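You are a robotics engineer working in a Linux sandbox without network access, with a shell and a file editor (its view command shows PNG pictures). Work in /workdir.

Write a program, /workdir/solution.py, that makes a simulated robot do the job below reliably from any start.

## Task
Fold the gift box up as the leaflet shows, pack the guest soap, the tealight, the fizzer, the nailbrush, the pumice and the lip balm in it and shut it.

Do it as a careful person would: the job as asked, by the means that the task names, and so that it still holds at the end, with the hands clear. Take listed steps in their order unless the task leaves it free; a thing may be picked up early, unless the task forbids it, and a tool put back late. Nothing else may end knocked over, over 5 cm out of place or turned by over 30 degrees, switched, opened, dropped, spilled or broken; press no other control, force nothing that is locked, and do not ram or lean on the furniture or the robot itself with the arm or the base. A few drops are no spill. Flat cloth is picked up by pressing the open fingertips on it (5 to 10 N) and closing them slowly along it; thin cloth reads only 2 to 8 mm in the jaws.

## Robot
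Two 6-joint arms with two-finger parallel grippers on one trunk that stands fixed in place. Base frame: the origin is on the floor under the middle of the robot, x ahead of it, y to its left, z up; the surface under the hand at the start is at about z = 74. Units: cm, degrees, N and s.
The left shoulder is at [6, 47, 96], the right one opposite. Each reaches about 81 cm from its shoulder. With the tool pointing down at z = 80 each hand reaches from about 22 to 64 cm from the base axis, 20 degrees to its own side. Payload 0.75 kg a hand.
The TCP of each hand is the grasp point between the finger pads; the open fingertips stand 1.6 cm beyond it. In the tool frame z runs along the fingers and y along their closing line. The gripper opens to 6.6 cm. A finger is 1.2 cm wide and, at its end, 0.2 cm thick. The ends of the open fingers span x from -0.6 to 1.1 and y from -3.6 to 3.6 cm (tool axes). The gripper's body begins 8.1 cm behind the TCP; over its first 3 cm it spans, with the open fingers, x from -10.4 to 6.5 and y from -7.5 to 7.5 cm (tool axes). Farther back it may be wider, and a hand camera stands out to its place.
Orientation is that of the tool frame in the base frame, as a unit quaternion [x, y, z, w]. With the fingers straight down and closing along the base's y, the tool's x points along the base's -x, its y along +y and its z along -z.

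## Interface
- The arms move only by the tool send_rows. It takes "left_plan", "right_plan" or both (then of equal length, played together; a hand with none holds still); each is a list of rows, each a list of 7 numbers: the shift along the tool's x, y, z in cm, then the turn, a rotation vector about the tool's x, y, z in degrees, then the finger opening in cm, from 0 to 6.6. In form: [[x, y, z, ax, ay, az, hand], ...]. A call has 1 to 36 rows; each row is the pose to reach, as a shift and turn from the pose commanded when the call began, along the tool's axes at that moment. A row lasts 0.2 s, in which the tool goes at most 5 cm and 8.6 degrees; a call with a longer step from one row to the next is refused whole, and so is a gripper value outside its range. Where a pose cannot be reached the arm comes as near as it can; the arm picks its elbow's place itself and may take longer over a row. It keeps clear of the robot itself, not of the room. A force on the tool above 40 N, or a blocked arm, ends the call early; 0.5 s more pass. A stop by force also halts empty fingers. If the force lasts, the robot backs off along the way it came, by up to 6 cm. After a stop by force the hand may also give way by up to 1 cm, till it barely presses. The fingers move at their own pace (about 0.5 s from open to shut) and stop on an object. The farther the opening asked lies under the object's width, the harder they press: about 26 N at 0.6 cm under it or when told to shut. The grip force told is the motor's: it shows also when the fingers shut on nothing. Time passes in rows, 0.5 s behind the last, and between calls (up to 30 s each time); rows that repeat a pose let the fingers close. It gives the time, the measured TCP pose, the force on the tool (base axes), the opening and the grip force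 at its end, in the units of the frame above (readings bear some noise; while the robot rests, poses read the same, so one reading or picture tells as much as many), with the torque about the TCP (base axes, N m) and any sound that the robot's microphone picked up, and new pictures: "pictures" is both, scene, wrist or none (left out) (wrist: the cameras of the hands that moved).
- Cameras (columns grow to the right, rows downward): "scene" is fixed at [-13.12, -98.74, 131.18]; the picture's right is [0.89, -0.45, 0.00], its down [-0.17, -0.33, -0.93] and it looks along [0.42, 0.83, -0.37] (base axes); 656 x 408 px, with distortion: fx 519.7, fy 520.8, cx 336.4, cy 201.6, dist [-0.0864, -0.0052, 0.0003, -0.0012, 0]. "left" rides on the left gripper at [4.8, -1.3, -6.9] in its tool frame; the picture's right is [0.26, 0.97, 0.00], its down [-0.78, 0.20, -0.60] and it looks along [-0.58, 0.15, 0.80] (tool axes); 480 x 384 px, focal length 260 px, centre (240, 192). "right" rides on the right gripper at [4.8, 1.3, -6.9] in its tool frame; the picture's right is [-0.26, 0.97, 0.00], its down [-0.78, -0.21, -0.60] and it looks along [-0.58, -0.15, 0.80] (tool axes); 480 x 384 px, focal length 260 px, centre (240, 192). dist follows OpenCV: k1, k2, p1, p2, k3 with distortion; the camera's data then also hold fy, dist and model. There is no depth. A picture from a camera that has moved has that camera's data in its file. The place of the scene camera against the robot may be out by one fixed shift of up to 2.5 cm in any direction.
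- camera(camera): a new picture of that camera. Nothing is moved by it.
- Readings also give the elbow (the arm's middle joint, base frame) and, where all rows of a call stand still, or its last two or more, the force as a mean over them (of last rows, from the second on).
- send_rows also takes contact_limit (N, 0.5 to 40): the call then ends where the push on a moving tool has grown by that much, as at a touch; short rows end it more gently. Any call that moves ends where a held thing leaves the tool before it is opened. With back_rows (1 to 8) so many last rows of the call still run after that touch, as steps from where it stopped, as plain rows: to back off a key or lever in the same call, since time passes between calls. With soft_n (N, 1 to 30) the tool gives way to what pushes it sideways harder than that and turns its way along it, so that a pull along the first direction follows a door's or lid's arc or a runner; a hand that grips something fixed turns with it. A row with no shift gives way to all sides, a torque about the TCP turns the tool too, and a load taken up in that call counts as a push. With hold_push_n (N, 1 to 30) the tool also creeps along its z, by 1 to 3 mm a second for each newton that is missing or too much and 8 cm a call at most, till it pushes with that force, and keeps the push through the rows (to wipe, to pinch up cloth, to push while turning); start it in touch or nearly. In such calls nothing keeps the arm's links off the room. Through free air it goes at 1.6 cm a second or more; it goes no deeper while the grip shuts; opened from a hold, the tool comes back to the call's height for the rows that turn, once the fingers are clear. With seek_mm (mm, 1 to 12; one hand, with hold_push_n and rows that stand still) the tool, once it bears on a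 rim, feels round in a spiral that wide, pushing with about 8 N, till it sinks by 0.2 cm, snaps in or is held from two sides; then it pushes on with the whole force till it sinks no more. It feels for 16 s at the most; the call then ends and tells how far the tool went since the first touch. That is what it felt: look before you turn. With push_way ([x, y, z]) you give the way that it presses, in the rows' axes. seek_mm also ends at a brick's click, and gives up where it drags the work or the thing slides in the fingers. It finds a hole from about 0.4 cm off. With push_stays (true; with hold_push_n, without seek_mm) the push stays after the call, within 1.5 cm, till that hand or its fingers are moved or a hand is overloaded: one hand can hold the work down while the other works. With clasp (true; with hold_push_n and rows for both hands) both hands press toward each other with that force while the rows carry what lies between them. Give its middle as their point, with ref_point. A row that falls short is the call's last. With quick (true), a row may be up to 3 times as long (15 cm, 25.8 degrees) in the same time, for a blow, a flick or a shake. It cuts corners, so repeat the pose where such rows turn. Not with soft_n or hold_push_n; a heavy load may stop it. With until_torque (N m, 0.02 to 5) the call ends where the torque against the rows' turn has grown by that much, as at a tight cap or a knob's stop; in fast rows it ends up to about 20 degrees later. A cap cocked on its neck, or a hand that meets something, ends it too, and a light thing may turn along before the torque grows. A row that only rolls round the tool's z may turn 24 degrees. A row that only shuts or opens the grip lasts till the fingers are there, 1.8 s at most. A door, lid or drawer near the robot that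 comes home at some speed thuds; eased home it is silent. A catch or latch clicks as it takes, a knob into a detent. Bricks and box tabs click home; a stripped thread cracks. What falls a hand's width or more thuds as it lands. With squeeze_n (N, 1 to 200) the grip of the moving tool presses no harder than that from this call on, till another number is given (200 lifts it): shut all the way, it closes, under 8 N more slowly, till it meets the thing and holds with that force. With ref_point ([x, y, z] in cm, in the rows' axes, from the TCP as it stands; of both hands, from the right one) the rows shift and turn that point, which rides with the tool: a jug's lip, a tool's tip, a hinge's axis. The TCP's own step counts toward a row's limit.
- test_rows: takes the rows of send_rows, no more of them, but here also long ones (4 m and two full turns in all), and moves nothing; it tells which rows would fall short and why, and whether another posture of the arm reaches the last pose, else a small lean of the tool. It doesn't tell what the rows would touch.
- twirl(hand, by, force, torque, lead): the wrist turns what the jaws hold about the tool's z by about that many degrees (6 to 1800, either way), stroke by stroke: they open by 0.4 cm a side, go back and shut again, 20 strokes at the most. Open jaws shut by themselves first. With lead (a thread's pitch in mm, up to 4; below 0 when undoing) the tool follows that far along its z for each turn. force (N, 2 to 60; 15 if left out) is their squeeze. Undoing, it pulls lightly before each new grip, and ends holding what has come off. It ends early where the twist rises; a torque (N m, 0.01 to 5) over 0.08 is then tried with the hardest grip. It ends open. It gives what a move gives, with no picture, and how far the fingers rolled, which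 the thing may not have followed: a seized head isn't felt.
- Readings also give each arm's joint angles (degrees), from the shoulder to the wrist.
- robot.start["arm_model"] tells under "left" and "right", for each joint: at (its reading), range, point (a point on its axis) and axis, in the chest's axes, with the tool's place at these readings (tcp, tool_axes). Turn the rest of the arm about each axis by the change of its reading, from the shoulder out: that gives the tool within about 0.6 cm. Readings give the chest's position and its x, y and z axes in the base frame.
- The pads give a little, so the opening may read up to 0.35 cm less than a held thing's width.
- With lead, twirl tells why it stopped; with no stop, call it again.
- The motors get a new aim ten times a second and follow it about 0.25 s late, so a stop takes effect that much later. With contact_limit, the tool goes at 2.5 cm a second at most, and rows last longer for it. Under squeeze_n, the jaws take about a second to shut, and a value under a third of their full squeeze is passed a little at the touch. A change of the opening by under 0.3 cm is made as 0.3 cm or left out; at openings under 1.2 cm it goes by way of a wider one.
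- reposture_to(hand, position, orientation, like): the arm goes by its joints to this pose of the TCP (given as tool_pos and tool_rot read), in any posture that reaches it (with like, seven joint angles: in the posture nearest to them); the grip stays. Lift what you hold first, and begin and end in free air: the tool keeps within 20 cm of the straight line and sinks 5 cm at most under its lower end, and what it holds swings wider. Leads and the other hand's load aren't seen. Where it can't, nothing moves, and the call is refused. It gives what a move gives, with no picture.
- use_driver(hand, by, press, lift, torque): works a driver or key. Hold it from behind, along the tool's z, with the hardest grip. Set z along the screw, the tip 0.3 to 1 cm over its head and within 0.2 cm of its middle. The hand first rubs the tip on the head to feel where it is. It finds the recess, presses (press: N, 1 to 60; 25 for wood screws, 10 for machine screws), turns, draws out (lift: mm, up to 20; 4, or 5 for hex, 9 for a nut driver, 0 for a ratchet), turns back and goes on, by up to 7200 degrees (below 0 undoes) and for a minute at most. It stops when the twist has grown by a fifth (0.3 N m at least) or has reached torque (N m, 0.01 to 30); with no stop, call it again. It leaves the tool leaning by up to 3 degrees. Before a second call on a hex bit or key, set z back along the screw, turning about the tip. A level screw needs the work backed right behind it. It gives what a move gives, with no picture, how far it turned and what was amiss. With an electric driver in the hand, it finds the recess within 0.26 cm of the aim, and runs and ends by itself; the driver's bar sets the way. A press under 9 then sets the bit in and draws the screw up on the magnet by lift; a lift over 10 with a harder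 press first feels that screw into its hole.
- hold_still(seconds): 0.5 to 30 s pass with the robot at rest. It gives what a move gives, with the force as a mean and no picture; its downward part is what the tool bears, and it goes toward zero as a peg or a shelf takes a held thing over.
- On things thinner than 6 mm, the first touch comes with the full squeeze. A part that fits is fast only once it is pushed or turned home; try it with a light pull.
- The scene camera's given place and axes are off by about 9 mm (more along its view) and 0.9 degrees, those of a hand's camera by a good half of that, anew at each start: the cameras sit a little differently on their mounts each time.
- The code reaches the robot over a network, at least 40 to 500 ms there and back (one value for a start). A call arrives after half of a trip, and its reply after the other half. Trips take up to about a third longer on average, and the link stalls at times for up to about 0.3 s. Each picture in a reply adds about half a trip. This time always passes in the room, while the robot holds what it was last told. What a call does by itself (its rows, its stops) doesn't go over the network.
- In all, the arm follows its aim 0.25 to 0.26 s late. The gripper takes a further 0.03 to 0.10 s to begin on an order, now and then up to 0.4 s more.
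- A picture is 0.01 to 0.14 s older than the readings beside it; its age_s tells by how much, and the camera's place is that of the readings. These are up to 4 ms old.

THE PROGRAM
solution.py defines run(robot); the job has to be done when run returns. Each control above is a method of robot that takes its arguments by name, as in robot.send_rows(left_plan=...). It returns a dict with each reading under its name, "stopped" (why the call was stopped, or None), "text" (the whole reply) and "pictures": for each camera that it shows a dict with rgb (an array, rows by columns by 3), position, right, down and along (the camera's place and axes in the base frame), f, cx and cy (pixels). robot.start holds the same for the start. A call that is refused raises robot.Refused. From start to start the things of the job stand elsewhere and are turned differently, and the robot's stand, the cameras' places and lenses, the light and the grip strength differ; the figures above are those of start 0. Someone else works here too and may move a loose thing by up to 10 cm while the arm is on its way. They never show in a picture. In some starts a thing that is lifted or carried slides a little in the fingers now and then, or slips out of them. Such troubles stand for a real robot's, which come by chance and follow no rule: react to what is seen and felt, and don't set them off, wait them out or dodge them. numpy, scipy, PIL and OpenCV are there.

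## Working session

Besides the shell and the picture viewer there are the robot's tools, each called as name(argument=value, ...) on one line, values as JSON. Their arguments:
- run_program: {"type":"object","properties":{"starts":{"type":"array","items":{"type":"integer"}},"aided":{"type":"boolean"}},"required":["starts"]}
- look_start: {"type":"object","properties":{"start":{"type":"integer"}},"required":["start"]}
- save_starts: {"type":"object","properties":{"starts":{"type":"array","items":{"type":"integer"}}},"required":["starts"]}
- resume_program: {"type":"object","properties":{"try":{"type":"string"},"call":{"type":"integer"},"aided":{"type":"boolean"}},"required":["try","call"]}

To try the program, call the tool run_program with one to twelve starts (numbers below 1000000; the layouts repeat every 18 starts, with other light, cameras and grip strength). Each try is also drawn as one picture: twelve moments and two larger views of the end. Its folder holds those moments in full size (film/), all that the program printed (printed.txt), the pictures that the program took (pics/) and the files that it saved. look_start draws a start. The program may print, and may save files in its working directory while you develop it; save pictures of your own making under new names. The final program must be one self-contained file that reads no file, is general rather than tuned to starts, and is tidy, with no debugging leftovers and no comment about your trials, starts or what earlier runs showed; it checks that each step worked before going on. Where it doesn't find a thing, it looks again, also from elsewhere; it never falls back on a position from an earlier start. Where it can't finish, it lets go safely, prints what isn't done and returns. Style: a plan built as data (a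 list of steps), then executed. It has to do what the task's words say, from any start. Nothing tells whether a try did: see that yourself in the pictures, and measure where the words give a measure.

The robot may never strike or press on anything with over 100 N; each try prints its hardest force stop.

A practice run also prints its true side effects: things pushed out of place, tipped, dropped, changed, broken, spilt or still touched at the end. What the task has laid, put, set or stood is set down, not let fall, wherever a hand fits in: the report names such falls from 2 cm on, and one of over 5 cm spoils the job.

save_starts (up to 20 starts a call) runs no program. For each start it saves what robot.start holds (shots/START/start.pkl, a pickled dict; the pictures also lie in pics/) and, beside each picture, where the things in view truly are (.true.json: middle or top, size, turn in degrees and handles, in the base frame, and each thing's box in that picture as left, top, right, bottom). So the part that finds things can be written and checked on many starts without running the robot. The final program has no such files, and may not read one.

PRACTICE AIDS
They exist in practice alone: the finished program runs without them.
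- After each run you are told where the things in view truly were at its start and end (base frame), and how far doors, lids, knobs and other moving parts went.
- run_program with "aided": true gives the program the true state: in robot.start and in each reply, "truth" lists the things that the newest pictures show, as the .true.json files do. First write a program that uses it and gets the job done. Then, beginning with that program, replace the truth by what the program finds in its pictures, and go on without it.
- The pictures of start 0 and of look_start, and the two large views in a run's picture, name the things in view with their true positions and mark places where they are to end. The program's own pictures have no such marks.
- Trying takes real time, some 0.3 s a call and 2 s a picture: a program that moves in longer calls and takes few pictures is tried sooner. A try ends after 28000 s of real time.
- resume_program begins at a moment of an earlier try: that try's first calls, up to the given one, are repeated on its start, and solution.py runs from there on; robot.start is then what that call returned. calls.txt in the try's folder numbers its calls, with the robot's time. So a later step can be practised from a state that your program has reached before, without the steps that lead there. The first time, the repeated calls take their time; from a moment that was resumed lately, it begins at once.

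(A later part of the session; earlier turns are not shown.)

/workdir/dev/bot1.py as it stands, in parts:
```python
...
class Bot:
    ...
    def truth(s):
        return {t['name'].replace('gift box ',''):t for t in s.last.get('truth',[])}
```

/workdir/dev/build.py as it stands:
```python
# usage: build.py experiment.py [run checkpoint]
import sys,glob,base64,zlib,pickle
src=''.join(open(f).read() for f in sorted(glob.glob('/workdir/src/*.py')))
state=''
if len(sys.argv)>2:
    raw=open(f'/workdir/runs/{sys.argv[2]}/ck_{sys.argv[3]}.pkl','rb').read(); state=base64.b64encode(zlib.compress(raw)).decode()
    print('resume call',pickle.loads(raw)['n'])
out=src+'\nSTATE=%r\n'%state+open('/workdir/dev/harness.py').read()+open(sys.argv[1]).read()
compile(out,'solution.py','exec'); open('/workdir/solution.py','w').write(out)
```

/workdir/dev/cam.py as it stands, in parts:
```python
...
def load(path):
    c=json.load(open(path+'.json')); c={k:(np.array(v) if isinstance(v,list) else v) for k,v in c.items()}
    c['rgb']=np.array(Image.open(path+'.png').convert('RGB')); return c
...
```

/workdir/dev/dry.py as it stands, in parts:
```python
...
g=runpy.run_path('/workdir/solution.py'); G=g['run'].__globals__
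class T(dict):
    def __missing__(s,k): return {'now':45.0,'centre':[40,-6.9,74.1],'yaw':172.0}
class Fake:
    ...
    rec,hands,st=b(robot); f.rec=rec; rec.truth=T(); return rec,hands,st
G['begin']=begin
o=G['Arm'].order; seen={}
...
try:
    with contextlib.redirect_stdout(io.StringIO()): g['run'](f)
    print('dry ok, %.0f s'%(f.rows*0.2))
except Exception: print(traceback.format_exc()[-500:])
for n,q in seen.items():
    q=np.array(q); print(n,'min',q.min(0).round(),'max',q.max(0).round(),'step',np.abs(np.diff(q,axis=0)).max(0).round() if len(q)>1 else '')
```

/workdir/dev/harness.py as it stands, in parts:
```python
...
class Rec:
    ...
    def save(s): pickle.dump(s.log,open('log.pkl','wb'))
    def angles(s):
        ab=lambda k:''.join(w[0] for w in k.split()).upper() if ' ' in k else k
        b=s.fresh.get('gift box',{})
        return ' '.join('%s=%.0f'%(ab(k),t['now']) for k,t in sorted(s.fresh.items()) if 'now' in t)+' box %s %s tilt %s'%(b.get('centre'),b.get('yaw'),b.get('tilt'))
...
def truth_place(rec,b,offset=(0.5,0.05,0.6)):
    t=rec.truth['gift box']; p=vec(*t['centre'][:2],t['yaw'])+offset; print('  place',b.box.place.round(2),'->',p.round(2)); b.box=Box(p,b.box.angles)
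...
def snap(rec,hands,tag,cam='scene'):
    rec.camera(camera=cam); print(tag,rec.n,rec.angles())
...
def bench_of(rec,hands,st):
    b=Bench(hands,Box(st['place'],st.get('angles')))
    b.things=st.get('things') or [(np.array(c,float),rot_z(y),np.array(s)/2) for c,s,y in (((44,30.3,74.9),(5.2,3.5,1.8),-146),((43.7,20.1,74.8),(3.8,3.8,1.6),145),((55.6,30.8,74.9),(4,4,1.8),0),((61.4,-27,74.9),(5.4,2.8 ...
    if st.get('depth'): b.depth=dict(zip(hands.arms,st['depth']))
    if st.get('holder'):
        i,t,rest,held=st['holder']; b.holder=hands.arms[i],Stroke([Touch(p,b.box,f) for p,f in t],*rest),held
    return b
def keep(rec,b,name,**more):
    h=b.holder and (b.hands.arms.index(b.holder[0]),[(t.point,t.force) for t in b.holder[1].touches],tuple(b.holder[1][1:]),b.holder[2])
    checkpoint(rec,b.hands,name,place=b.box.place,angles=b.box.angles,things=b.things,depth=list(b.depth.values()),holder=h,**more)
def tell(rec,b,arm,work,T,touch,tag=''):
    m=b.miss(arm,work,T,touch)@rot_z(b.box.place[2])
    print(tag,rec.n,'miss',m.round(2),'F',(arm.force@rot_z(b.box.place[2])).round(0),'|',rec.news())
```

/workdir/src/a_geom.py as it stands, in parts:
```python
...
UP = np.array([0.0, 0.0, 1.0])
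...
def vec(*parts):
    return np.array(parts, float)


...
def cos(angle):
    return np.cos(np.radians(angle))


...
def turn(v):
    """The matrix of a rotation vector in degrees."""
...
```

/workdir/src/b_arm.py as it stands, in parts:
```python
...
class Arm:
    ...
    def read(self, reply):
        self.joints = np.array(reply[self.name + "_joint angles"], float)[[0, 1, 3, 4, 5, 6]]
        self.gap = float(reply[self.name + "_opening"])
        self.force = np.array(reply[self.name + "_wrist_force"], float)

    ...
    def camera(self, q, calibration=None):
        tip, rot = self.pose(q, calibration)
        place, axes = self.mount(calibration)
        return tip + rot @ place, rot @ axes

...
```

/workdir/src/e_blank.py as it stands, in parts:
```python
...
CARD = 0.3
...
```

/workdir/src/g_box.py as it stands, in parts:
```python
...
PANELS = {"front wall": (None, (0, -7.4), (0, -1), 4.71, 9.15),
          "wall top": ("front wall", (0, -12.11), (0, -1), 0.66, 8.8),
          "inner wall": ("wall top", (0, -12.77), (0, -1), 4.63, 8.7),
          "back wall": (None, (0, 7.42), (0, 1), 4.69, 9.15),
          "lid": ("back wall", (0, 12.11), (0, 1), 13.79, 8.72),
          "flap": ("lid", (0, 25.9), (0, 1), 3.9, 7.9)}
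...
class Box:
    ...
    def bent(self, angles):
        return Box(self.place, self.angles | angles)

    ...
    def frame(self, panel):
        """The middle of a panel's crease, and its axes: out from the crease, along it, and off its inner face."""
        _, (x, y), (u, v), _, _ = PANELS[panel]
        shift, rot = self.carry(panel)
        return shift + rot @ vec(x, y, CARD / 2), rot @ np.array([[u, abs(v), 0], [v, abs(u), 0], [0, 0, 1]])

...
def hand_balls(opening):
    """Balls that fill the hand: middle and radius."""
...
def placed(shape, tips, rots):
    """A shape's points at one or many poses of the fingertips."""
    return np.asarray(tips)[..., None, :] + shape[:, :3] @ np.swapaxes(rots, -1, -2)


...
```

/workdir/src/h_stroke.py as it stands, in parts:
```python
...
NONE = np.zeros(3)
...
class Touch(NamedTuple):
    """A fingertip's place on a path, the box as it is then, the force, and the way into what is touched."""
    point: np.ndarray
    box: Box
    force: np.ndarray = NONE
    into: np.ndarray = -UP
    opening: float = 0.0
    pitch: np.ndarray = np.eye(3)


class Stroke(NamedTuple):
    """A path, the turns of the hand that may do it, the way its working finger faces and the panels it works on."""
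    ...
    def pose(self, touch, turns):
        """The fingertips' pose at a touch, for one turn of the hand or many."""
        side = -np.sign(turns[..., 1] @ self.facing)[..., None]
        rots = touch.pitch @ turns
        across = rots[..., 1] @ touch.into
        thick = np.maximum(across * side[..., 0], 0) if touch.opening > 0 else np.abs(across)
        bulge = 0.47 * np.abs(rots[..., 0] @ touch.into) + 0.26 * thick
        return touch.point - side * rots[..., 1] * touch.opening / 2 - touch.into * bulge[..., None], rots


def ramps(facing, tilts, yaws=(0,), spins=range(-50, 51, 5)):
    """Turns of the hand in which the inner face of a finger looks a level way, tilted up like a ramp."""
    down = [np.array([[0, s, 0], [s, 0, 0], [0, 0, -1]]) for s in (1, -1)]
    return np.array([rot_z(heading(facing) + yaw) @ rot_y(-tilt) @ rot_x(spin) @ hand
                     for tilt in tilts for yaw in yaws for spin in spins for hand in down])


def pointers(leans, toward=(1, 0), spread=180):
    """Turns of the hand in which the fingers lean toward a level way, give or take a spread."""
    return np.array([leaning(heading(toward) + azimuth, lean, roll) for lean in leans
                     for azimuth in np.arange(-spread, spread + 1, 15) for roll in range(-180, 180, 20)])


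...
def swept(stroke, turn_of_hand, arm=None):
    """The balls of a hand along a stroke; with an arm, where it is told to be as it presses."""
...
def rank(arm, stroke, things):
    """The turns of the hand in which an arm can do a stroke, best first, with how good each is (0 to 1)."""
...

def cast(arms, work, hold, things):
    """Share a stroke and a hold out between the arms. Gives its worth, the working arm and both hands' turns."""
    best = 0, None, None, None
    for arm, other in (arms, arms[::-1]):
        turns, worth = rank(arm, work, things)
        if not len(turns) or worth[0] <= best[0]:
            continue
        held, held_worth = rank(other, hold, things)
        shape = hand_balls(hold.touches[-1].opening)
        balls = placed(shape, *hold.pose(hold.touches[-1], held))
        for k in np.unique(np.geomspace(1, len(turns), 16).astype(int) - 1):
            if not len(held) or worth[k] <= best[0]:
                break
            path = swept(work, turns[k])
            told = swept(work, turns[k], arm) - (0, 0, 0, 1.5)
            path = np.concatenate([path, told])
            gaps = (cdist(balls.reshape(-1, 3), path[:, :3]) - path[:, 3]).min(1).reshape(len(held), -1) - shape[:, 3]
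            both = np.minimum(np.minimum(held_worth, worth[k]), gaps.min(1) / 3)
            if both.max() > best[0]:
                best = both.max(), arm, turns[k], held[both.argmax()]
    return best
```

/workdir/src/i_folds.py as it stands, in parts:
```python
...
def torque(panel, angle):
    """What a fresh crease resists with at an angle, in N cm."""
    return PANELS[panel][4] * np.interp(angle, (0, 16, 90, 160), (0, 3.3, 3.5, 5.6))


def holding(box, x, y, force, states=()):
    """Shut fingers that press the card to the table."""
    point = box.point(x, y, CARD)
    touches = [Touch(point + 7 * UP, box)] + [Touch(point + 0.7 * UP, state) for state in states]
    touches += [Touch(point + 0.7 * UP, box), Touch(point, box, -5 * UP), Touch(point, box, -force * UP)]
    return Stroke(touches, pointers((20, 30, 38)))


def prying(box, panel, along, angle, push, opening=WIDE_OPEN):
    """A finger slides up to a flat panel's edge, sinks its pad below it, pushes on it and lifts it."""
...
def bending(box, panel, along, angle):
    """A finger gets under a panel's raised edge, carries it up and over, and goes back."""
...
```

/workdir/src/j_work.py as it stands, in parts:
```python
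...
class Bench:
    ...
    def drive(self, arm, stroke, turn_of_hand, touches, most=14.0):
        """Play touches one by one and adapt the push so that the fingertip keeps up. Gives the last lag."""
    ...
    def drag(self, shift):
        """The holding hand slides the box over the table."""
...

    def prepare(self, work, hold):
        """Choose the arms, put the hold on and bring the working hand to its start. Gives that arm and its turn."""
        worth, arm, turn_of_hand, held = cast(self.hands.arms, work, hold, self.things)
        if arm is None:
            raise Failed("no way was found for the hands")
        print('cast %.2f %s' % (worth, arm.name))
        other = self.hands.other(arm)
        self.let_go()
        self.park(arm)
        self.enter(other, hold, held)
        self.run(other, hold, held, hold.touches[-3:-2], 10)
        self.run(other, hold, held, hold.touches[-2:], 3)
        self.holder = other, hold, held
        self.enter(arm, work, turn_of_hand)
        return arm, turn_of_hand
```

```bash
cd /workdir; cat src/d_view.py src/e_blank.py src/f_survey.py; ls runs | tail -8; cat runs/030_start2/printed.txt | head -80
```

```text
# ---------------------------------------------------------------- pictures

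class View:
    """A picture with its camera, and which of its pixels are card and which are robot."""

    def __init__(self, picture, arm=None):
        self.arm = arm
        self.rgb = np.asarray(picture["rgb"])
        self.focal = vec(picture["f"], picture.get("fy", picture["f"]))
        self.centre = vec(picture["cx"], picture["cy"])
        self.dist = picture.get("dist")
        if arm is None:
            self.camera = (np.array(picture["position"], float),
                           np.column_stack([picture[k] for k in ("right", "down", "along")]))
        else:
            self.joints, self.gap = arm.joints.copy(), arm.gap
            self.camera = arm.camera(self.joints)
        colour = self.rgb.astype(np.float32)
        self.chroma = (colour[..., 1] + colour[..., 2]) / 2 - colour[..., 0]
        self.value = colour.max(2)
        self.card = self.chroma > 0.25 * (self.value + 8)
        dark = cv2.morphologyEx(((self.value < 78) & ~self.card).astype(np.uint8), cv2.MORPH_OPEN, np.ones((7, 7)))
        self.hidden = cv2.dilate(dark, np.ones((7, 7))) > 0

    def project(self, points, camera=None):
        place, axes = camera or self.camera
        local = (points - place) @ axes
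        flat = local[..., :2] / np.maximum(local[..., 2:], 1e-2)
        if self.dist is not None:
            r2 = np.minimum(np.sum(flat ** 2, -1, keepdims=True), 1.5)
            flat = flat * (1 + self.dist[0] * r2 + self.dist[1] * r2 ** 2)
        return self.centre + self.focal * flat

    def lookup(self, image, pixels, outside=0.0):
        return map_coordinates(image.astype(np.float32), [pixels[..., 1] - 0.5, pixels[..., 0] - 0.5],
                               order=1, cval=outside)

    def across(self, points, outward, along, camera=None):
        """The pixels of edge points and the picture's directions square to the edge and out of it."""
        pixels = self.project(points, camera)
        tangent = self.project(points + 0.02 * along, camera) - pixels
        normal = np.column_stack([tangent[:, 1], -tangent[:, 0]])
        normal /= np.linalg.norm(normal, axis=1, keepdims=True) + 1e-9
        side = np.sum(normal * (self.project(points + 0.02 * outward, camera) - pixels), 1)
        return pixels, normal * np.where(side < 0, -1, 1)[:, None]

    def card_edges(self, pixels, normals, window):
        """Where the card ends along each normal, nearest to the pixel: which were found, and their offsets."""
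        steps = np.arange(-window - 3, window + 3.01, 0.5)
        ray = pixels[:, None] + normals[:, None] * steps[None, :, None]
        card = self.lookup(self.card, ray) >= 0.5
        free = self.lookup(self.hidden, ray, 1.0) < 0.1
        edge = card[:, 6:-7] & ~card[:, 7:-6] & card[:, :-13] & ~card[:, 12:-1] & free[:, 12:-1] & free[:, 7:-6]
        nearest = np.where(edge, np.abs(steps[6:-7]), 1e3).argmin(1)
        profile = np.take_along_axis(self.lookup(self.chroma, ray), nearest[:, None] + np.arange(13), 1)
        share = np.clip(profile / np.maximum(profile[:, :2].mean(1, keepdims=True), 1), 0, 1)
        return edge.any(1), steps[nearest] - 0.25 + 0.5 * share.sum(1)


# ---------------------------------------------------------------- the flat blank and the calibration

CARD = 0.3
# Half the outline in the box's own axes: x across the box, y toward the lid.
OUTLINE = [[(0, -17.4), (3.2, -17.4)], [(3.4, -17.7), (6.4, -17.7)], [(6.6, -17.4), (8.64, -17.4), (8.82, -12.11)],
           [(9.35, -12.99), (12.8, -12.99), (13.7, -11.0), (13.7, -7.07)], [(13.89, -7.07), (13.89, 7.07)],
           [(13.7, 7.07), (13.7, 10.4), (12.7, 12.35), (9.35, 12.35)],
           [(9.6, 12.87), (10.68, 13.72), (11.65, 15.03), (12.6, 16.85), (12.62, 23.62), (8.72, 25.22)],
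           [(8.2, 25.9), (7.12, 29.8), (0, 29.8)]]
GRID_CORNER = vec(-10, -75)
GRID_SIZE = 130, 150


def outline_samples():
    """Points on the blank's outline, with the ways out of it and along it."""
    samples = []
    for chain in OUTLINE:
        for a, b in zip(np.array(chain), np.array(chain[1:])):
            length = np.linalg.norm(b - a)
            t = (b - a) / length
            for s in np.linspace(0.25, length - 0.25, max(2, int(length / 0.5))):
                for m in (1, -1):
                    samples.append([(m * (a[0] + t[0] * s), a[1] + t[1] * s, CARD), (m * t[1], -t[0], 0),
                                    (m * t[0], t[1], 0)])
    return np.array(samples).transpose(1, 0, 2)


def finger_samples():
    """Points on the outline of the open fingers, from the fingertips, with the ways out of it and along it."""
    samples = []
    for m in (1, -1):
        for a, b, out, count in (((0.87, 3.56, 1.6), (1.63, 5.04, -2), (1, 0, 0.3), 12),
                                 ((-0.07, 3.27, 1.6), (0.87, 3.27, 1.6), (0, -1, 0), 6),
                                 ((-1.68, 3.71, -3), (-0.07, 3.27, 1.6), (0, -1, 0), 12)):
            a, b, out = (np.array(v) * (1, m, 1) for v in (a, b, out))
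            samples += [(a + (b - a) * t - TIP, out, b - a) for t in np.linspace(0.15, 0.85, count)]
    return np.array(samples).transpose(1, 0, 2)


BLANK_EDGE = outline_samples()
FINGER_EDGE = finger_samples()


def on_table(place, points):
    """Points of the box's axes in the base frame; place is its x, y and turn."""
    return points @ rot_z(place[2]).T + (place[0], place[1], TABLE)


def card_map(view):
    """The table from above, a cell a centimetre: 1 where the view shows card, -1 where it shows none."""
    x, y = np.meshgrid(*(np.arange(n) for n in GRID_SIZE), indexing="ij")
    pixels = view.project(np.dstack([x + GRID_CORNER[0], y + GRID_CORNER[1], np.full(x.shape, TABLE)]))
    return view.lookup(np.where(view.card, 1.0, np.where(view.hidden, 0.0, -1.0)), pixels)


def match_blank(evidence, near, shift, spin):
    """The blank's place that best covers the card in a map, within a shift and a spin of another."""
    half = np.concatenate(OUTLINE)
    polygon = np.concatenate([half, half[::-1] * (-1, 1)])
    best = -np.inf, None
    for angle in near[2] + np.arange(-spin, spin + 0.1, 3):
        mask = np.zeros((65, 65), np.uint8)
        corners = (polygon @ rot_z(angle)[:2, :2].T + 32)[:, ::-1]
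        cv2.fillPoly(mask, [np.round(corners * 16).astype(np.int32)], 255, cv2.LINE_AA, 4)
        score = cv2.matchTemplate(evidence, cv2.erode(mask, np.ones((2, 2))) / np.float32(255), cv2.TM_CCORR)
        x, y = np.meshgrid(*(np.arange(n) + 31.5 + c for n, c in zip(score.shape, GRID_CORNER)), indexing="ij")
        away = np.hypot(x - near[0], y - near[1]) / shift
        score = np.where(away > 1, -np.inf, score - 4 * away ** 2 - 4 * ((angle - near[2]) / spin) ** 2)
        k = np.unravel_index(score.argmax(), score.shape)
        if score[k] > best[0]:
            best = score[k], vec(x[k], y[k], wrap(angle))
    return best


def trace_blank(view, place):
    """Fit the blank's outline to one picture. Gives the share of it that fits and the edge points found."""
    points, outward, along = BLANK_EDGE
    origin = rot_z(place[2]).T @ (view.camera[0] - (place[0], place[1], TABLE)), rot_z(place[2]).T @ view.camera[1]
    pivot = origin[0] + origin[1][:, 2] * origin[0][2] / max(-origin[1][2, 2], 0.5)

    def camera(x):
        return pivot + turn(x[3:]) @ (origin[0] - pivot) + x[:3], turn(x[3:]) @ origin[1]

    x = np.zeros(6)
    for window in (30, 22, 15, 10, 6, 4, 3):
        pixels, normals = view.across(points, outward, along, camera(x))
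        found, offset = view.card_edges(pixels, normals, window)
        if found.sum() < 20:
            return 0.0, None
        target = (pixels + normals * offset[:, None])[found]

        def miss(values):
            return np.sum((view.project(points[found], camera(values)) - target) * normals[found], 1)

        x, _ = solve(miss, x, 0, vec(2, 2, 1.5, 5, 5, 5), 2.0, window / 5)
    good = np.abs(miss(x)) < 1.0
    in_sight = np.all([view.lookup(view.hidden, pixels + k * normals, 1.0) < 0.1 for k in (-4, 4)], 0)
    return good.sum() / max(in_sight.sum(), 40), (points[found][good], target[good], normals[found][good])


def trace_fingers(views):
    """The edge points of the open fingers in an arm's pictures, or None."""
    view, arm = views[0], views[0].arm
    green = np.mean([v.rgb[..., 1] for v in views], 0)
    points, outward, along = FINGER_EDGE
    place, axes = arm.mount()
    best = 0, None
    for guess in [vec(0, 0, 0)] + [vec(x, y, 0) for x in (-0.6, 0.6) for y in (-0.5, 0.5)]:
        x = guess
        for window in (40, 30, 20, 10, 6, 4):
            pixels, normals = view.across(points, outward, along, (place + x, axes))
            steps = np.arange(-window, window + 0.01, 0.5)
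            level = view.lookup(green, pixels[:, None] + normals[:, None] * steps[None, :, None], 50.0)
            rise = (level[:, 4:] - level[:, :-4]) * (level[:, :-4] < 90)
            peak = np.clip(rise.argmax(1), 2, rise.shape[1] - 3)
            weight = np.maximum(np.take_along_axis(rise, peak[:, None] + np.arange(-2, 3), 1), 1e-3)
            target = pixels + normals * (steps[peak + 2] + weight @ np.arange(-1, 1.1, 0.5) / weight.sum(1))[:, None]
            found = weight.max(1) > 20

            def miss(values):
                return np.sum((view.project(points, (place + values, axes)) - target) * normals, 1) * found

            x, _ = solve(miss, x, 0, vec(0.6, 0.6, 0.6), 1.0, window / 6)
        good = found & (np.abs(miss(x)) < 1.0)
        if good.sum() > best[0]:
            best = good.sum(), (points[good], target[good], normals[good])
    return best[1] if best[0] > 0.6 * len(points) else None


def adjust(arms, place, traced, fingers):
    """Fit both arms' calibration and the blank's place to all traced pictures. Gives the place and each miss."""
    size = len(CALIBRATION_SPREAD)

    def misses(x):
        own = dict(zip(arms, x[3:].reshape(-1, size)))
        parts = [np.sum((view.project(on_table(x, points), view.arm.camera(view.joints, own[view.arm])) - target)
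                        * normals, 1) for view, (points, target, normals) in traced]
        return parts + [2 * np.sum((view.project(points, view.arm.mount(own[view.arm])) - target) * normals, 1)
                        for view, (points, target, normals) in fingers]

    x = np.concatenate([place] + [arm.calibration for arm in arms])
    mean = np.concatenate([place, np.zeros(size * len(arms))])
    spread = np.concatenate([vec(10, 10, 20)] + [CALIBRATION_SPREAD] * len(arms))
    for reach in (40, 10, 3):
        x, _ = solve(lambda values: np.concatenate(misses(values)), x, mean, spread, 4.0, reach, 2)
    for arm, values in zip(arms, x[3:].reshape(-1, size)):
        arm.calibration = values
    return x[:3], [float(np.sqrt(np.mean(part ** 2))) for part in misses(x)[:len(traced)]]


def survey_postures(arm, place, count):
    """Well spread postures, on the arm's own side, from which its camera sees much of the blank's outline."""
    rng = np.random.default_rng(0)
    middle = on_table(place, vec(0, 6, 0))
    tries = 1500
    tips = middle + rng.uniform((-14, 8, 9), (6, 22, 22), (tries, 3)) * (1, -arm.sign, 1)
    rots = np.array([leaning(arm.sign * a, b, c) for a, b, c in rng.uniform((-10, 0, -180), (130, 55, 180), (tries, 3))])
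    q, margin = arm.reach(tips, rots)
    corners = tips[:, None] + HAND_CORNERS @ rots.transpose(0, 2, 1)
    fit = ((margin > 8) & (np.abs(q[:, 3]) < 70) & (corners[..., 2].min(1) > TABLE + 7) & (corners[..., 0].min(1) > 21)
           & (corners[..., 0].max(1) < 54) & ((-arm.sign * (corners[..., 1] - middle[1])).min(1) > 5))
    outline = on_table(place, BLANK_EDGE[0])
    useful = []
    for joints in q[fit]:
        position, axes = arm.camera(joints)
        local = (outline - position) @ axes
        u, v = (local[:, :2] / np.maximum(local[:, 2:], 1e-2)).T
        seen = (np.abs(u) < 0.85) & (v > -0.68) & (v < np.where(np.abs(u) < 0.25, 0.6, -0.25)) & (local[:, 2] < 42)
        useful.append(seen.sum())
    q = q[fit][np.argsort(useful)[::-1][:max(fit.sum() // 3, 3 * count)]]
    chosen = [q[0]]
    while len(chosen) < count:
        apart = np.linalg.norm((q[:, None] - np.array(chosen)) / vec(12, 12, 20, 18, 14, 70), axis=2).min(1)
        chosen.append(q[apart.argmax()])
    return sorted(chosen, key=lambda joints: joints[5])


def survey(hands):
    """Find the flat blank and calibrate both arms and their cameras on it. Gives the blank's place."""
    start = hands.robot.start["pictures"]
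    evidence = sum(card_map(view) for view in [View(start["scene"])] + [View(start[a.name], a) for a in hands.arms])
    places = [match_blank(evidence, vec(42, 0, angle), 30, 60)[1] for angle in (0, 180)]
    postures = {arm: survey_postures(arm, places[0], 7) for arm in hands.arms}
    for arm in hands.arms:
        hands.anchor(arm)
    views = []
    for k in range(7):
        hands.play({arm: hands.swing(arm, postures[arm][k], WIDE_OPEN) for arm in hands.arms}, 2, pictures="wrist")
        views += [hands.view(arm) for arm in hands.arms]
    maps = [card_map(view) for view in views]
    options = []
    for place in places:
        traces = [trace_blank(view, match_blank(m, place, 9, 15)[1]) for view, m in zip(views, maps)]
        options.append((sum(share for share, _ in traces), place, traces))
        print('survey', place, np.round([share for share, _ in traces], 2))
    _, place, traces = max(options, key=lambda option: option[0])
    traced = [(view, edge) for view, (share, edge) in zip(views, traces) if share > 0.6]
    fingers = [(views[k], trace_fingers(views[k::2])) for k in (0, 1)]
    place, misses = adjust(hands.arms, place, traced, [f for f in fingers if f[1] is not None])
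    print('adjusted', place, np.round(misses, 2))
    for arm in hands.arms:
        print(arm.name, arm.calibration.round(2))
    return place

023_start2
024_start2
025_start2
026_start2
027_start2
028_start2
029_start2
030_start2
cast 0.49 left
checkpoint hoverr call 14 t 45.8
lift 15 miss [ 0.05 -1.13 -1.12] F [14. -2. -8.] | RS=22 box= [44.5, -4.5, 74.1] 170.0 tilt 0
 free RS=5
75 17 miss [0.87 0.17 0.21] F [ 19. -12.   7.] | RS=50 box= [44.9, -4.7, 74.1] 170.0 tilt 0
 7.0+0.0 18 miss [-0.71 -0.29  0.4 ] F [15. -6.  4.] | RS=88
 8.0+-1.3 19 miss [-0.58 -0.29  0.3 ] F [15. -7.  5.] | RS=100
 8.9+-2.3 20 miss [-0.52 -0.27  0.26] F [13. -5.  6.] | RS=115
 9.9+-3.0 21 miss [-0.27 -0.47 -0.15] F [14. -8.  7.] | RS=134
 10.9+-3.9 22 miss [ 0.03 -0.38  0.42] F [ 15. -16.  18.] | RBE=-8 RFE=-8 RS=140
 10.9+-2.5 23 miss [-0.04 -0.41  0.21] F [ 15. -13.  17.] | RBE=-20 RFE=-20 RS=144
 held RBE=-25 RFE=-25 RS=145
 free RBE=-10 RFE=-10 RS=84
checkpoint side1 call 25 t 74.3
dragged 27 BW=0 FW=0 LBE=0 LS=0 RBE=-10 RFE=-10 RS=84 WT=-0 box [41.2, -6.7, 74.1] 171.0 tilt 0
  place [ 40.53  -6.98 172.66] -> [ 41.7   -6.65 171.6 ]
cast 0.39 right
checkpoint hoverl call 33 t 93.2
lift 34 miss [ 4.91 -2.95 -1.74] F [-9. -8. -6.] | LS=3 box= [41.6, -6.8, 74.1] 170.0 tilt 0
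 free 
75 36 miss [ 0.02 -0.25  0.37] F [-12.  -3.  -3.] | LS=74 box= [41.3, -6.9, 74.1] 168.0 tilt 0
 7.0+0.0 37 miss [ 0.25 -0.46  0.33] F [-14.  -2.  -2.] | LS=96
 8.0+-0.5 38 miss [ 0.74 -0.57 -0.02] F [-10.  -3.  -1.] | LS=120
 8.9+-1.7 39 miss [ 0.68 -0.57 -0.22] F [-12.  -7.  -4.] | LS=134
 9.9+-2.9 40 miss [-0.02 -0.53  0.32] F [-13.  -7.  -0.] | LBE=-2 LFE=-2 LS=136
 10.9+-2.4 41 miss [-0.4  -0.47  0.74] F [-7.  0. 16.] | LBE=-9 LFE=-9 LS=140 box= [41.3, -7.0, 74.1] 168.0 tilt 0
 10.9+-0.2 42 miss [-0.18 -0.54  0.6 ] F [-3.  1. 15.] | LBE=-21 LFE=-21 LS=144
 10.9+1.5 43 miss [-0.13 -0.51  0.42] F [-7.  1. 16.] | LBE=-29 LFE=-29 LS=147
 10.9+2.6 44 miss [-0.01 -0.52  0.36] F [-3.  1. 14.] | LBE=-37 LFE=-37 LS=149
 held LBE=-73 LFE=-73 LS=159
 free LBE=-38 LS=92
checkpoint side2 call 46 t 125.4
```

```bash
cd /workdir; ls runs/030_start2 runs/030_start2/pics | head -80; cat dev/crop.py dev/mont.py; ls shots/2 shots/2/pics; python3 -c "
import json,glob
f=sorted(glob.glob('shots/2/**/*scene*.true.json',recursive=True))[0]
for t in json.load(open(f)): print(t)
" | cut -c1-330
```

```text
runs/030_start2:
calls.txt
ck_hoverl.pkl
ck_hoverr.pkl
ck_side1.pkl
ck_side2.pkl
film
film.png
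log.pkl
pics
printed.txt
solution.py

runs/030_start2/pics:
014_left.json
014_left.png
014_right.json
014_right.png
023_scene.json
023_scene.png
024_scene.json
024_scene.png
025_scene.json
025_scene.png
026_scene.json
026_scene.png
027_scene.json
027_scene.png
028_scene.json
028_scene.png
029_scene.json
029_scene.png
030_scene.json
030_scene.png
031_scene.json
031_scene.png
032_scene.json
032_scene.png
033_scene.json
033_scene.png
035_scene.json
035_scene.png
044_scene.json
044_scene.png
045_scene.json
045_scene.png
046_scene.json
046_scene.png
047_scene.json
047_scene.png
048_scene.json
048_scene.png
049_scene.json
049_scene.png
050_scene.json
050_scene.png
051_scene.json
051_scene.png
052_scene.json
052_scene.png
053_scene.json
053_scene.png
054_scene.json
054_scene.png
055_scene.json
055_scene.png
056_scene.json
056_scene.png
# crop.py cols scale x0 y0 x1 y1 files -> v/a.png
import sys,os
from PIL import Image,ImageDraw
c,sc=int(sys.argv[1]),float(sys.argv[2]); b=tuple(map(int,sys.argv[3:7])); fs=sys.argv[7:]
w,h=int((b[2]-b[0])*sc),int((b[3]-b[1])*sc)
W=Image.new('RGB',(w*min(c,len(fs)),h*((len(fs)+c-1)//c)))
for k,f in enumerate(fs):
    i=Image.open(f).convert('RGB').crop(b).resize((w,h),Image.LANCZOS); ImageDraw.Draw(i).text((2,2),os.path.basename(f),fill=(255,0,255)); W.paste(i,(w*(k%c),h*(k//c)))
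W.save('/workdir/v/a.png')
import sys,glob,os
from PIL import Image,ImageDraw
def mont(fs,out,cols=4,sc=1.0):
    ims=[Image.open(f).convert('RGB') for f in fs]
    w=int(max(i.width for i in ims)*sc);h=int(max(i.height for i in ims)*sc)
    W=Image.new('RGB',(w*min(cols,len(ims)),h*((len(ims)+cols-1)//cols)))
    for k,(f,i) in enumerate(zip(fs,ims)):
        i=i.resize((int(i.width*sc),int(i.height*sc)),Image.LANCZOS); ImageDraw.Draw(i).text((2,2),os.path.basename(f),fill=(255,0,255))
        W.paste(i,(w*(k%cols),h*(k//cols)))
    W.save(out)
if __name__=='__main__':
    mont(sys.argv[3:],'v/a.png',int(sys.argv[1]),float(sys.argv[2]))
shots/2:
pics
start.pkl

shots/2/pics:
000_left.json
000_left.png
000_left.true.json
000_right.json
000_right.png
000_right.true.json
000_scene.json
000_scene.png
000_scene.true.json
time_s
things
```

```bash
cd /workdir; python3 dev/crop.py 3 2.2 240 130 520 330 runs/030_start2/pics/0{29,31,33,50,54,56}_scene.png; python3 -c "
import json,glob
f='shots/2/pics/000_scene.true.json'
for t in json.load(open(f))['things']: print(t)
" | cut -c1-300
```

```text
{'name': 'gift box', 'centre': [44.0, -4.9, 74.1], 'size': [18.3, 14.8, 0.3], 'yaw': 172.0, 'tilt': 0, 'foot_top_z': [74.0, 74.3], 'box': [253, 210, 370, 256]}
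{'name': 'guest soap', 'centre': [44.0, 30.3, 74.9], 'size': [5.2, 3.5, 1.8], 'yaw': -146.0, 'tilt': 0, 'foot_top_z': [74.0, 75.8], 'box': [241, 166, 265, 179]}
{'name': 'gift box inside', 'top': [44.0, -5.1, 74.3], 'size': [15.6, 11.1], 'yaw': 172.0}
{'name': 'tealight', 'centre': [43.7, 20.1, 74.8], 'size': [3.8, 3.8, 1.6], 'yaw': 145.0, 'tilt': 0, 'foot_top_z': [74.0, 75.6], 'box': [256, 180, 274, 192]}
{'name': 'fizzer', 'centre': [55.6, 30.8, 74.9], 'size': [4.0, 4.0, 1.8], 'yaw': -121.0, 'tilt': 0, 'foot_top_z': [74.0, 75.8], 'box': [289, 160, 306, 171]}
{'name': 'nailbrush', 'centre': [61.4, -27.0, 74.9], 'size': [5.4, 2.8, 1.9], 'yaw': 167.0, 'tilt': 0, 'foot_top_z': [74.0, 75.9], 'box': [443, 251, 481, 271]}
{'name': 'pumice', 'centre': [54.0, -47.4, 74.9], 'size': [5.0, 3.2, 1.8], 'yaw': -47.0, 'tilt': 0, 'foot_top_z': [74.0, 75.8], 'box': [495, 328, 539, 360]}
{'name': 'lip balm', 'centre': [44.0, -40.2, 74.9], 'size': [4.0, 4.0, 1.8], 'yaw': 29.0, 'tilt': 0, 'foot_top_z': [74.0, 75.8], 'box': [401, 319, 434, 348]}
{'name': 'gift box right front ear', 'centre': [34.0, 6.6, 74.1], 'handles': [[34.8, 8.8, 74.1]], 'moves': 'turns', 'axis': [0.99, -0.14, 0.0], 'pivot': [33.5, 3.7, 74.1], 'now': -0.0, 'shut_open': [90.0, 0.0], 'box': [228, 210, 252, 224]}
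{'name': 'gift box inner wall', 'centre': [46.1, 10.0, 74.1], 'handles': [[46.3, 11.5, 74.1]], 'moves': 'turns', 'axis': [0.99, -0.14, 0.0], 'pivot': [45.8, 7.7, 74.1], 'now': 0.0, 'shut_open': [90.0, 0.0], 'box': [249, 194, 336, 210]}
{'name': 'gift box wall top', 'centre': [45.8, 7.4, 74.1], 'moves': 'turns', 'axis': [0.99, -0.14, 0.0], 'pivot': [45.7, 7.1, 74.1], 'now': -0.0, 'shut_open': [90.0, 0.0], 'box': [250, 202, 336, 212]}
{'name': 'gift box front wall', 'centre': [45.4, 4.8, 74.1], 'moves': 'turns', 'axis': [0.99, -0.14, 0.0], 'pivot': [45.1, 2.4, 74.1], 'now': -0.0, 'shut_open': [90.0, 0.0], 'box': [249, 202, 344, 222]}
{'name': 'gift box right back ear', 'centre': [31.3, -12.9, 74.1], 'handles': [[31.4, -15.0, 74.1]], 'moves': 'turns', 'axis': [-0.99, 0.14, 0.0], 'pivot': [31.6, -10.3, 74.1], 'now': 0.0, 'shut_open': [90.0, 0.0], 'box': [240, 255, 271, 275]}
{'name': 'gift box right side', 'centre': [32.6, -3.3, 74.1], 'moves': 'turns', 'axis': [0.14, 0.99, 0.0], 'pivot': [35.0, -3.7, 74.1], 'now': 0.0, 'shut_open': [90.0, 0.0], 'box': [229, 222, 267, 260]}
{'name': 'gift box right lid wing', 'centre': [30.9, -22.6, 74.1], 'handles': [[29.5, -23.5, 74.1]], 'moves': 'turns', 'axis': [0.14, 0.99, 0.0], 'pivot': [32.8, -22.6, 74.1], 'now': 0.0, 'shut_open': [90.0, 0.0], 'box': [256, 270, 294, 316]}
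{'name': 'gift box back wall', 'centre': [42.7, -14.6, 74.1], 'moves': 'turns', 'axis': [-0.99, 0.14, 0.0], 'pivot': [43.0, -12.3, 74.1], 'now': -0.0, 'shut_open': [90.0, 0.0], 'box': [267, 242, 381, 270]}
```

View /workdir/v/a.png

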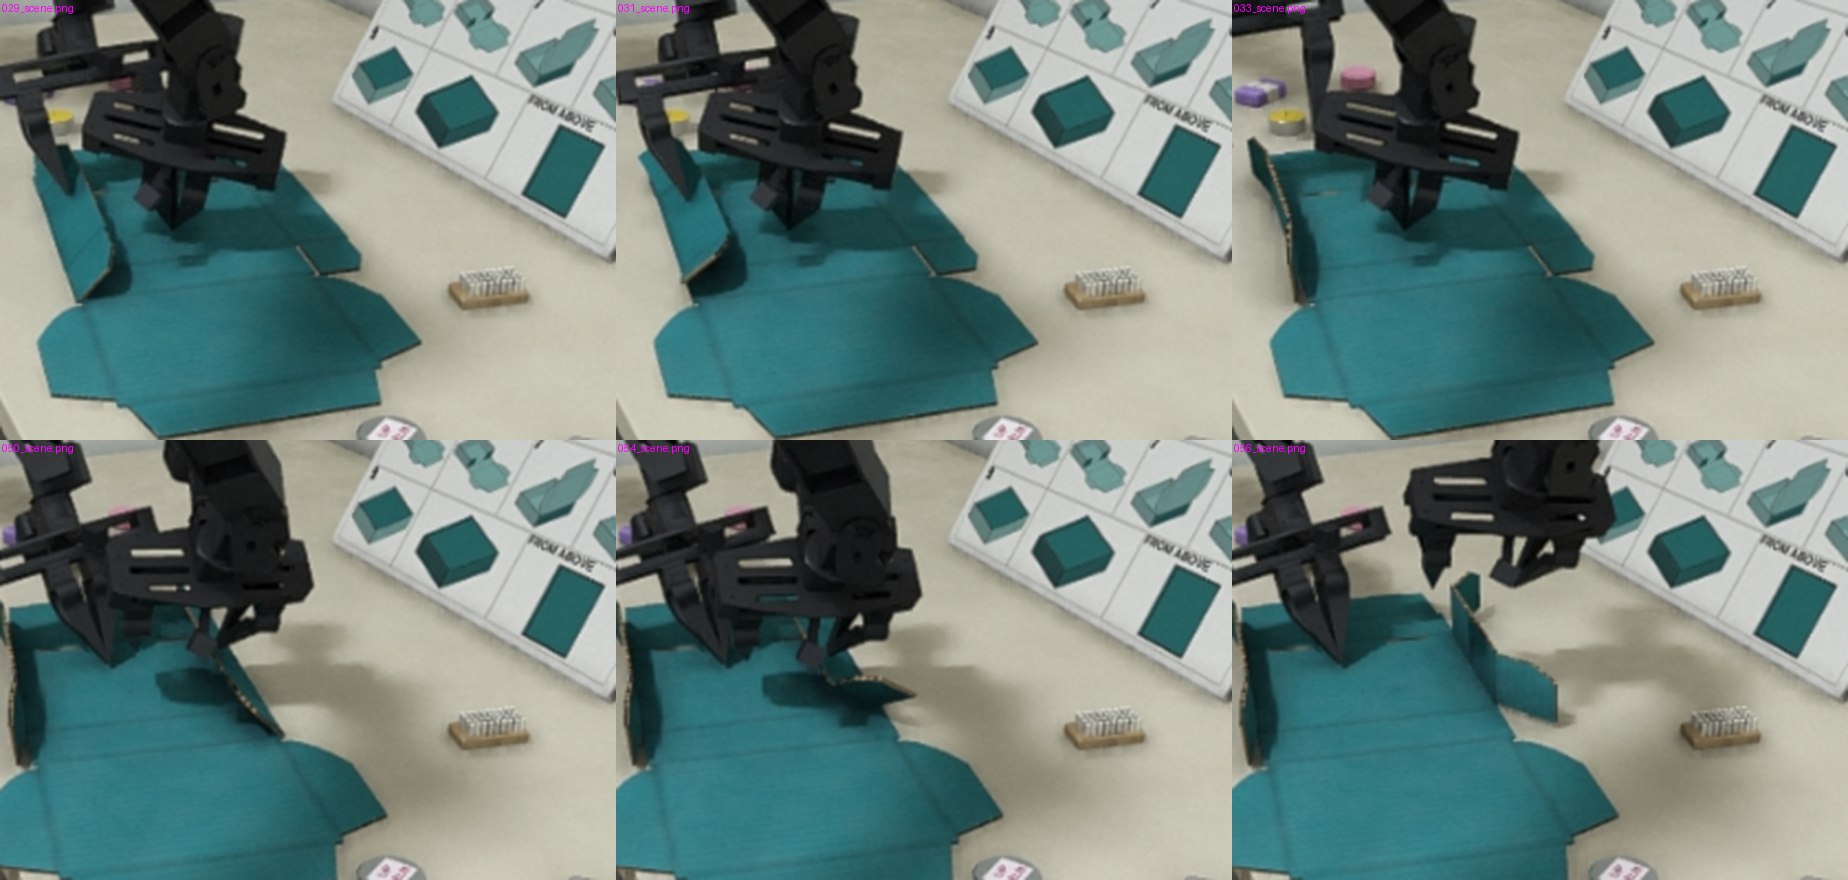

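```bash
cd /workdir; python3 - <<'E'
import re
p='src/h_stroke.py'; s=open(p).read()
s=s.replace('''    pitch: np.ndarray = np.eye(3)

''','''    pitch: np.ndarray = np.eye(3)
    span: float = 0.0

''',1)
s=s.replace('''    """A fingertip's place on a path, the box as it is then, the force, and the way into what is touched."""''',
'''    """A fingertip's place on a path, the box as it is then, the force, the way into what is touched, the opening,
    the hand's turn from that of the stroke, and how far up the finger the card may bear."""''')
a=s.index("        across = rots[..., 1] @ touch.into"); b=s.index("def ramps")
s=s[:a]+'''        x, y, z = np.moveaxis(touch.into @ rots, -1, 0)
        thick = np.maximum(y * side[..., 0], 0) if touch.opening > 0 else np.abs(y)
        flank = np.maximum(0.21 * x, -0.35 * x) + 0.41 * thick - z
        bulge = 0.47 * np.abs(x) + 0.26 * thick + touch.span * np.maximum(flank, 0)
        return touch.point - side * rots[..., 1] * touch.opening / 2 - touch.into * bulge[..., None], rots


'''+s[b:]
open(p,'w').write(s)
p='src/i_folds.py'; s=open(p).read()
s+='''

def sweeping(box, ear, angle):
    """Shut fingers push an ear round its upright crease and go back."""
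    side = PANELS[ear][0]

    def at(a, away=0.0, push=1.0):
        state = box.bent({ear: a, side: box.angles[side] + 8 * min(cos(a), 0) * push})
        crease, axes = state.frame(ear)
        point = crease + 3.8 * axes[:, 0] - (CARD / 2 + away) * axes[:, 2]
        return Touch(point - 0.3 * UP, state, push * torque(ear, max(a, 0)) / 3.8 * axes[:, 2], axes[:, 2], span=2.4)

    begin = box.angles[ear]
    first, last = at(begin, 1.3, 0), at(angle - 70, 0.8, 0)
    touches = [at(a) for a in np.linspace(begin + 5, angle, 8)] + [at(angle - 25, 0, 0.5), at(angle - 50, 0, 0), last]
    touches = [first._replace(point=first.point + 6 * UP), first, *touches, last._replace(point=last.point + 6 * UP)]
    return Stroke(touches, pointers((0, 10, 20, 30)), UP, (ear,))
'''
open(p,'w').write(s)
p='src/j_work.py'; s=open(p).read()
s=s.replace('''    def prepare(self, work, hold):
        """Choose the arms, put the hold on and bring the working hand to its start. Gives that arm and its turn."""
        worth, arm, turn_of_hand, held = cast(self.hands.arms, work, hold, self.things)
        if arm is None:''','''    def prepare(self, work, holds):
        """Choose the arms, put a hold on and bring the working hand to its start. Gives that arm and its turn."""
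        worth, arm, turn_of_hand, held, hold = cast(self.hands.arms, work, holds, self.things)
        if arm is None:''')
s=s.replace("print('cast %.2f %s' % (worth, arm.name))","print('cast %.2f %s hold %d lean %.0f' % (worth, arm.name, [h is hold for h in holds].index(True), np.degrees(np.arccos(-turn_of_hand[2, 2]))))")
open(p,'w').write(s)
p='src/h_stroke.py'; s=open(p).read()
a=s.index("def cast(")
s=s[:a]+'''def cast(arms, work, holds, things):
    """Share a stroke and one of some holds, the earlier the better, out between the arms.
    Gives the worth, the working arm, both hands' turns and the hold."""
    best = 0, None, None, None, None
    for arm, other in (arms, arms[::-1]):
        turns, worth = rank(arm, work, things)
        paths = {}
        for place, hold in enumerate(holds):
            liking = 0.8 ** place
            if not len(turns) or liking * worth[0] <= best[0]:
                break
            held, held_worth = rank(other, hold, things)
            shape = hand_balls(hold.touches[-1].opening)
            balls = placed(shape, *hold.pose(hold.touches[-1], held))
            for k in np.unique(np.geomspace(1, len(turns), 16).astype(int) - 1):
                if not len(held) or liking * worth[k] <= best[0]:
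                    break
                if k not in paths:
                    paths[k] = np.concatenate([swept(work, turns[k]), swept(work, turns[k], arm) - (0, 0, 0, 1.5)])
                gaps = (cdist(balls.reshape(-1, 3), paths[k][:, :3]) - paths[k][:, 3]).min(1).reshape(len(held), -1)
                both = liking * np.minimum(np.minimum(held_worth, worth[k]), (gaps - shape[:, 3]).min(1) / 3)
                if both.max() > best[0]:
                    best = both.max(), arm, turns[k], held[both.argmax()], hold
    return best
'''
open(p,'w').write(s)
E
cat > exp/e18.py <<'E'
def wait(rec,b,arm,s):
    rec.hold_still(seconds=s); rec.camera(camera='scene'); print(' held',rec.news())
def bend(rec,b,arm,w,T,hold):
    t=w.touches
    b.run(arm,w,T,t[1:7],pictures='scene'); tell(rec,b,arm,w,T,t[6],'75')
    b.drive(arm,w,T,t[7:12])
    wait(rec,b,arm,hold)
    b.run(arm,w,T,t[12:],pictures='scene'); print(' free',rec.news())
def side(rec,b,p,along,hold_at,hold,T=None,arm=None):
    w=prying(b.box,p,along,40,12); out=-w.facing; t=w.touches; w2=bending(b.box.bent({p:12}),p,along,138)
    if T is None:
        arm,T=b.prepare(w._replace(touches=w.touches+w2.touches),[holding(b.box,*hold_at,20)]); b.depth[arm]=0.18
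    b.run(arm,w,T,t[1:],pictures='scene'); tell(rec,b,arm,w,T,t[-1],'lift')
    e=t[-1]
    b.run(arm,w,T,[e._replace(force=NONE),e._replace(force=NONE,point=e.point+2.5*out)],pictures='scene'); print(' free',rec.news())
    bend(rec,b,arm,w2,T,hold)
    b.box.angles[p]=rec.truth[p]['now']
def ear(rec,b,p,angle):
    w=sweeping(b.box,p,angle); t=w.touches; sx=1 if 'right' in p else -1; sy=1 if 'back' in p else -1
    arm,T=b.prepare(w,[holding(b.box,-sx*x,-sy*y,15) for x,y in ((2,2),(4,4),(0,5))])
    b.run(arm,w,T,t[1:6],8,pictures='scene'); tell(rec,b,arm,w,T,t[5],'mid')
    b.run(arm,w,T,t[6:10],8,3,pictures='scene'); tell(rec,b,arm,w,T,t[9],'end')
    b.run(arm,w,T,t[10:],8,pictures='scene'); print(' free',rec.news())
    for q in (p,PANELS[p][0]): b.box.angles[q]=rec.truth[q]['now']
def run(robot):
    rec,hands,st=begin(robot); b=bench_of(rec,hands,st)
    try:
        side(rec,b,'right side',-2,(-1,2),1,st['T'],hands.left)
        b.drag(vec(-4,-2,0)); snap(rec,hands,'dragged'); truth_place(rec,b)
        side(rec,b,'left side',2,(2,-2),15)
        truth_place(rec,b); keep(rec,b,'sides')
        ear(rec,b,'right front ear',155); truth_place(rec,b)
        ear(rec,b,'left front ear',155); truth_place(rec,b)
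        keep(rec,b,'ears')
    finally: rec.save()
E
python3 dev/build.py exp/e18.py 030_start2 hoverr; time python3 dev/dry.py
```

```text
resume call 14
olution.py", line 1130, in run
    ear(rec,b,'right front ear',155); truth_place(rec,b)
    ~~~^^^^^^^^^^^^^^^^^^^^^^^^^^^^^
  File "/workdir/solution.py", line 1118, in ear
    arm,T=b.prepare(w,[holding(b.box,-sx*x,-sy*y,15) for x,y in ((2,2),(4,4),(0,5))])
          ~~~~~~~~~^^^^^^^^^^^^^^^^^^^^^^^^^^^^^^^^^^^^^^^^^^^^^^^^^^^^^^^^^^^^^^^^^^
  File "/workdir/solution.py", line 1020, in prepare
    raise Failed("no way was found for the hands")
<run_path>.Failed: no way was found for the hands

left min [49. 37. 71. 19. 26.  5.] max [ 57.  52.  91.  29.  40. 123.] step [ 1.  2.  2.  1.  2. 11.]
right min [ 25.  -5.  75.   0.  25. -94.] max [ 41.  54. 102.  66.  80. -37.] step [2. 6. 4. 6. 5. 5.]
real	0m1.575s
user	0m1.611s
sys	0m0.108s
```

```bash
cd /workdir; python3 - <<'E'
p='dev/dry.py'; s=open(p).read()
s=s.replace("{'now':45.0,","{'now':80.0 if 'side' in k else 92.0 if 'ear' in k or 'wing' in k or 'flap' in k else 45.0,")
s=s.replace("G['begin']=begin","G['begin']=begin; G['truth_place']=lambda *a,**k:None")
s=s.replace("with contextlib.redirect_stdout(io.StringIO()): g['run'](f)","with contextlib.redirect_stdout(buf): g['run'](f)").replace("try:\n    with","buf=io.StringIO()\ntry:\n    with")
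s=s.replace("for n,q in seen.items():","print(' | '.join(l for l in buf.getvalue().split('\\n') if l.startswith(('cast','plan'))))\nfor n,q in seen.items():")
open(p,'w').write(s)
E
python3 dev/dry.py
```

```text
dry ok, 105 s
cast 0.36 right hold 0 lean 40 | cast 0.75 left hold 0 lean 20 | cast 0.23 left hold 0 lean 30
left min [ 25.  -5.  59. -28.  24. -57.] max [ 66.  57. 103.  29.  80. 151.] step [ 4.  6.  6.  2.  4. 14.]
right min [  25.   -5.   70.    0.   25. -141.] max [ 43.  56. 102.  64.  80. 139.] step [ 2.  6.  4.  6.  5. 14.]
```

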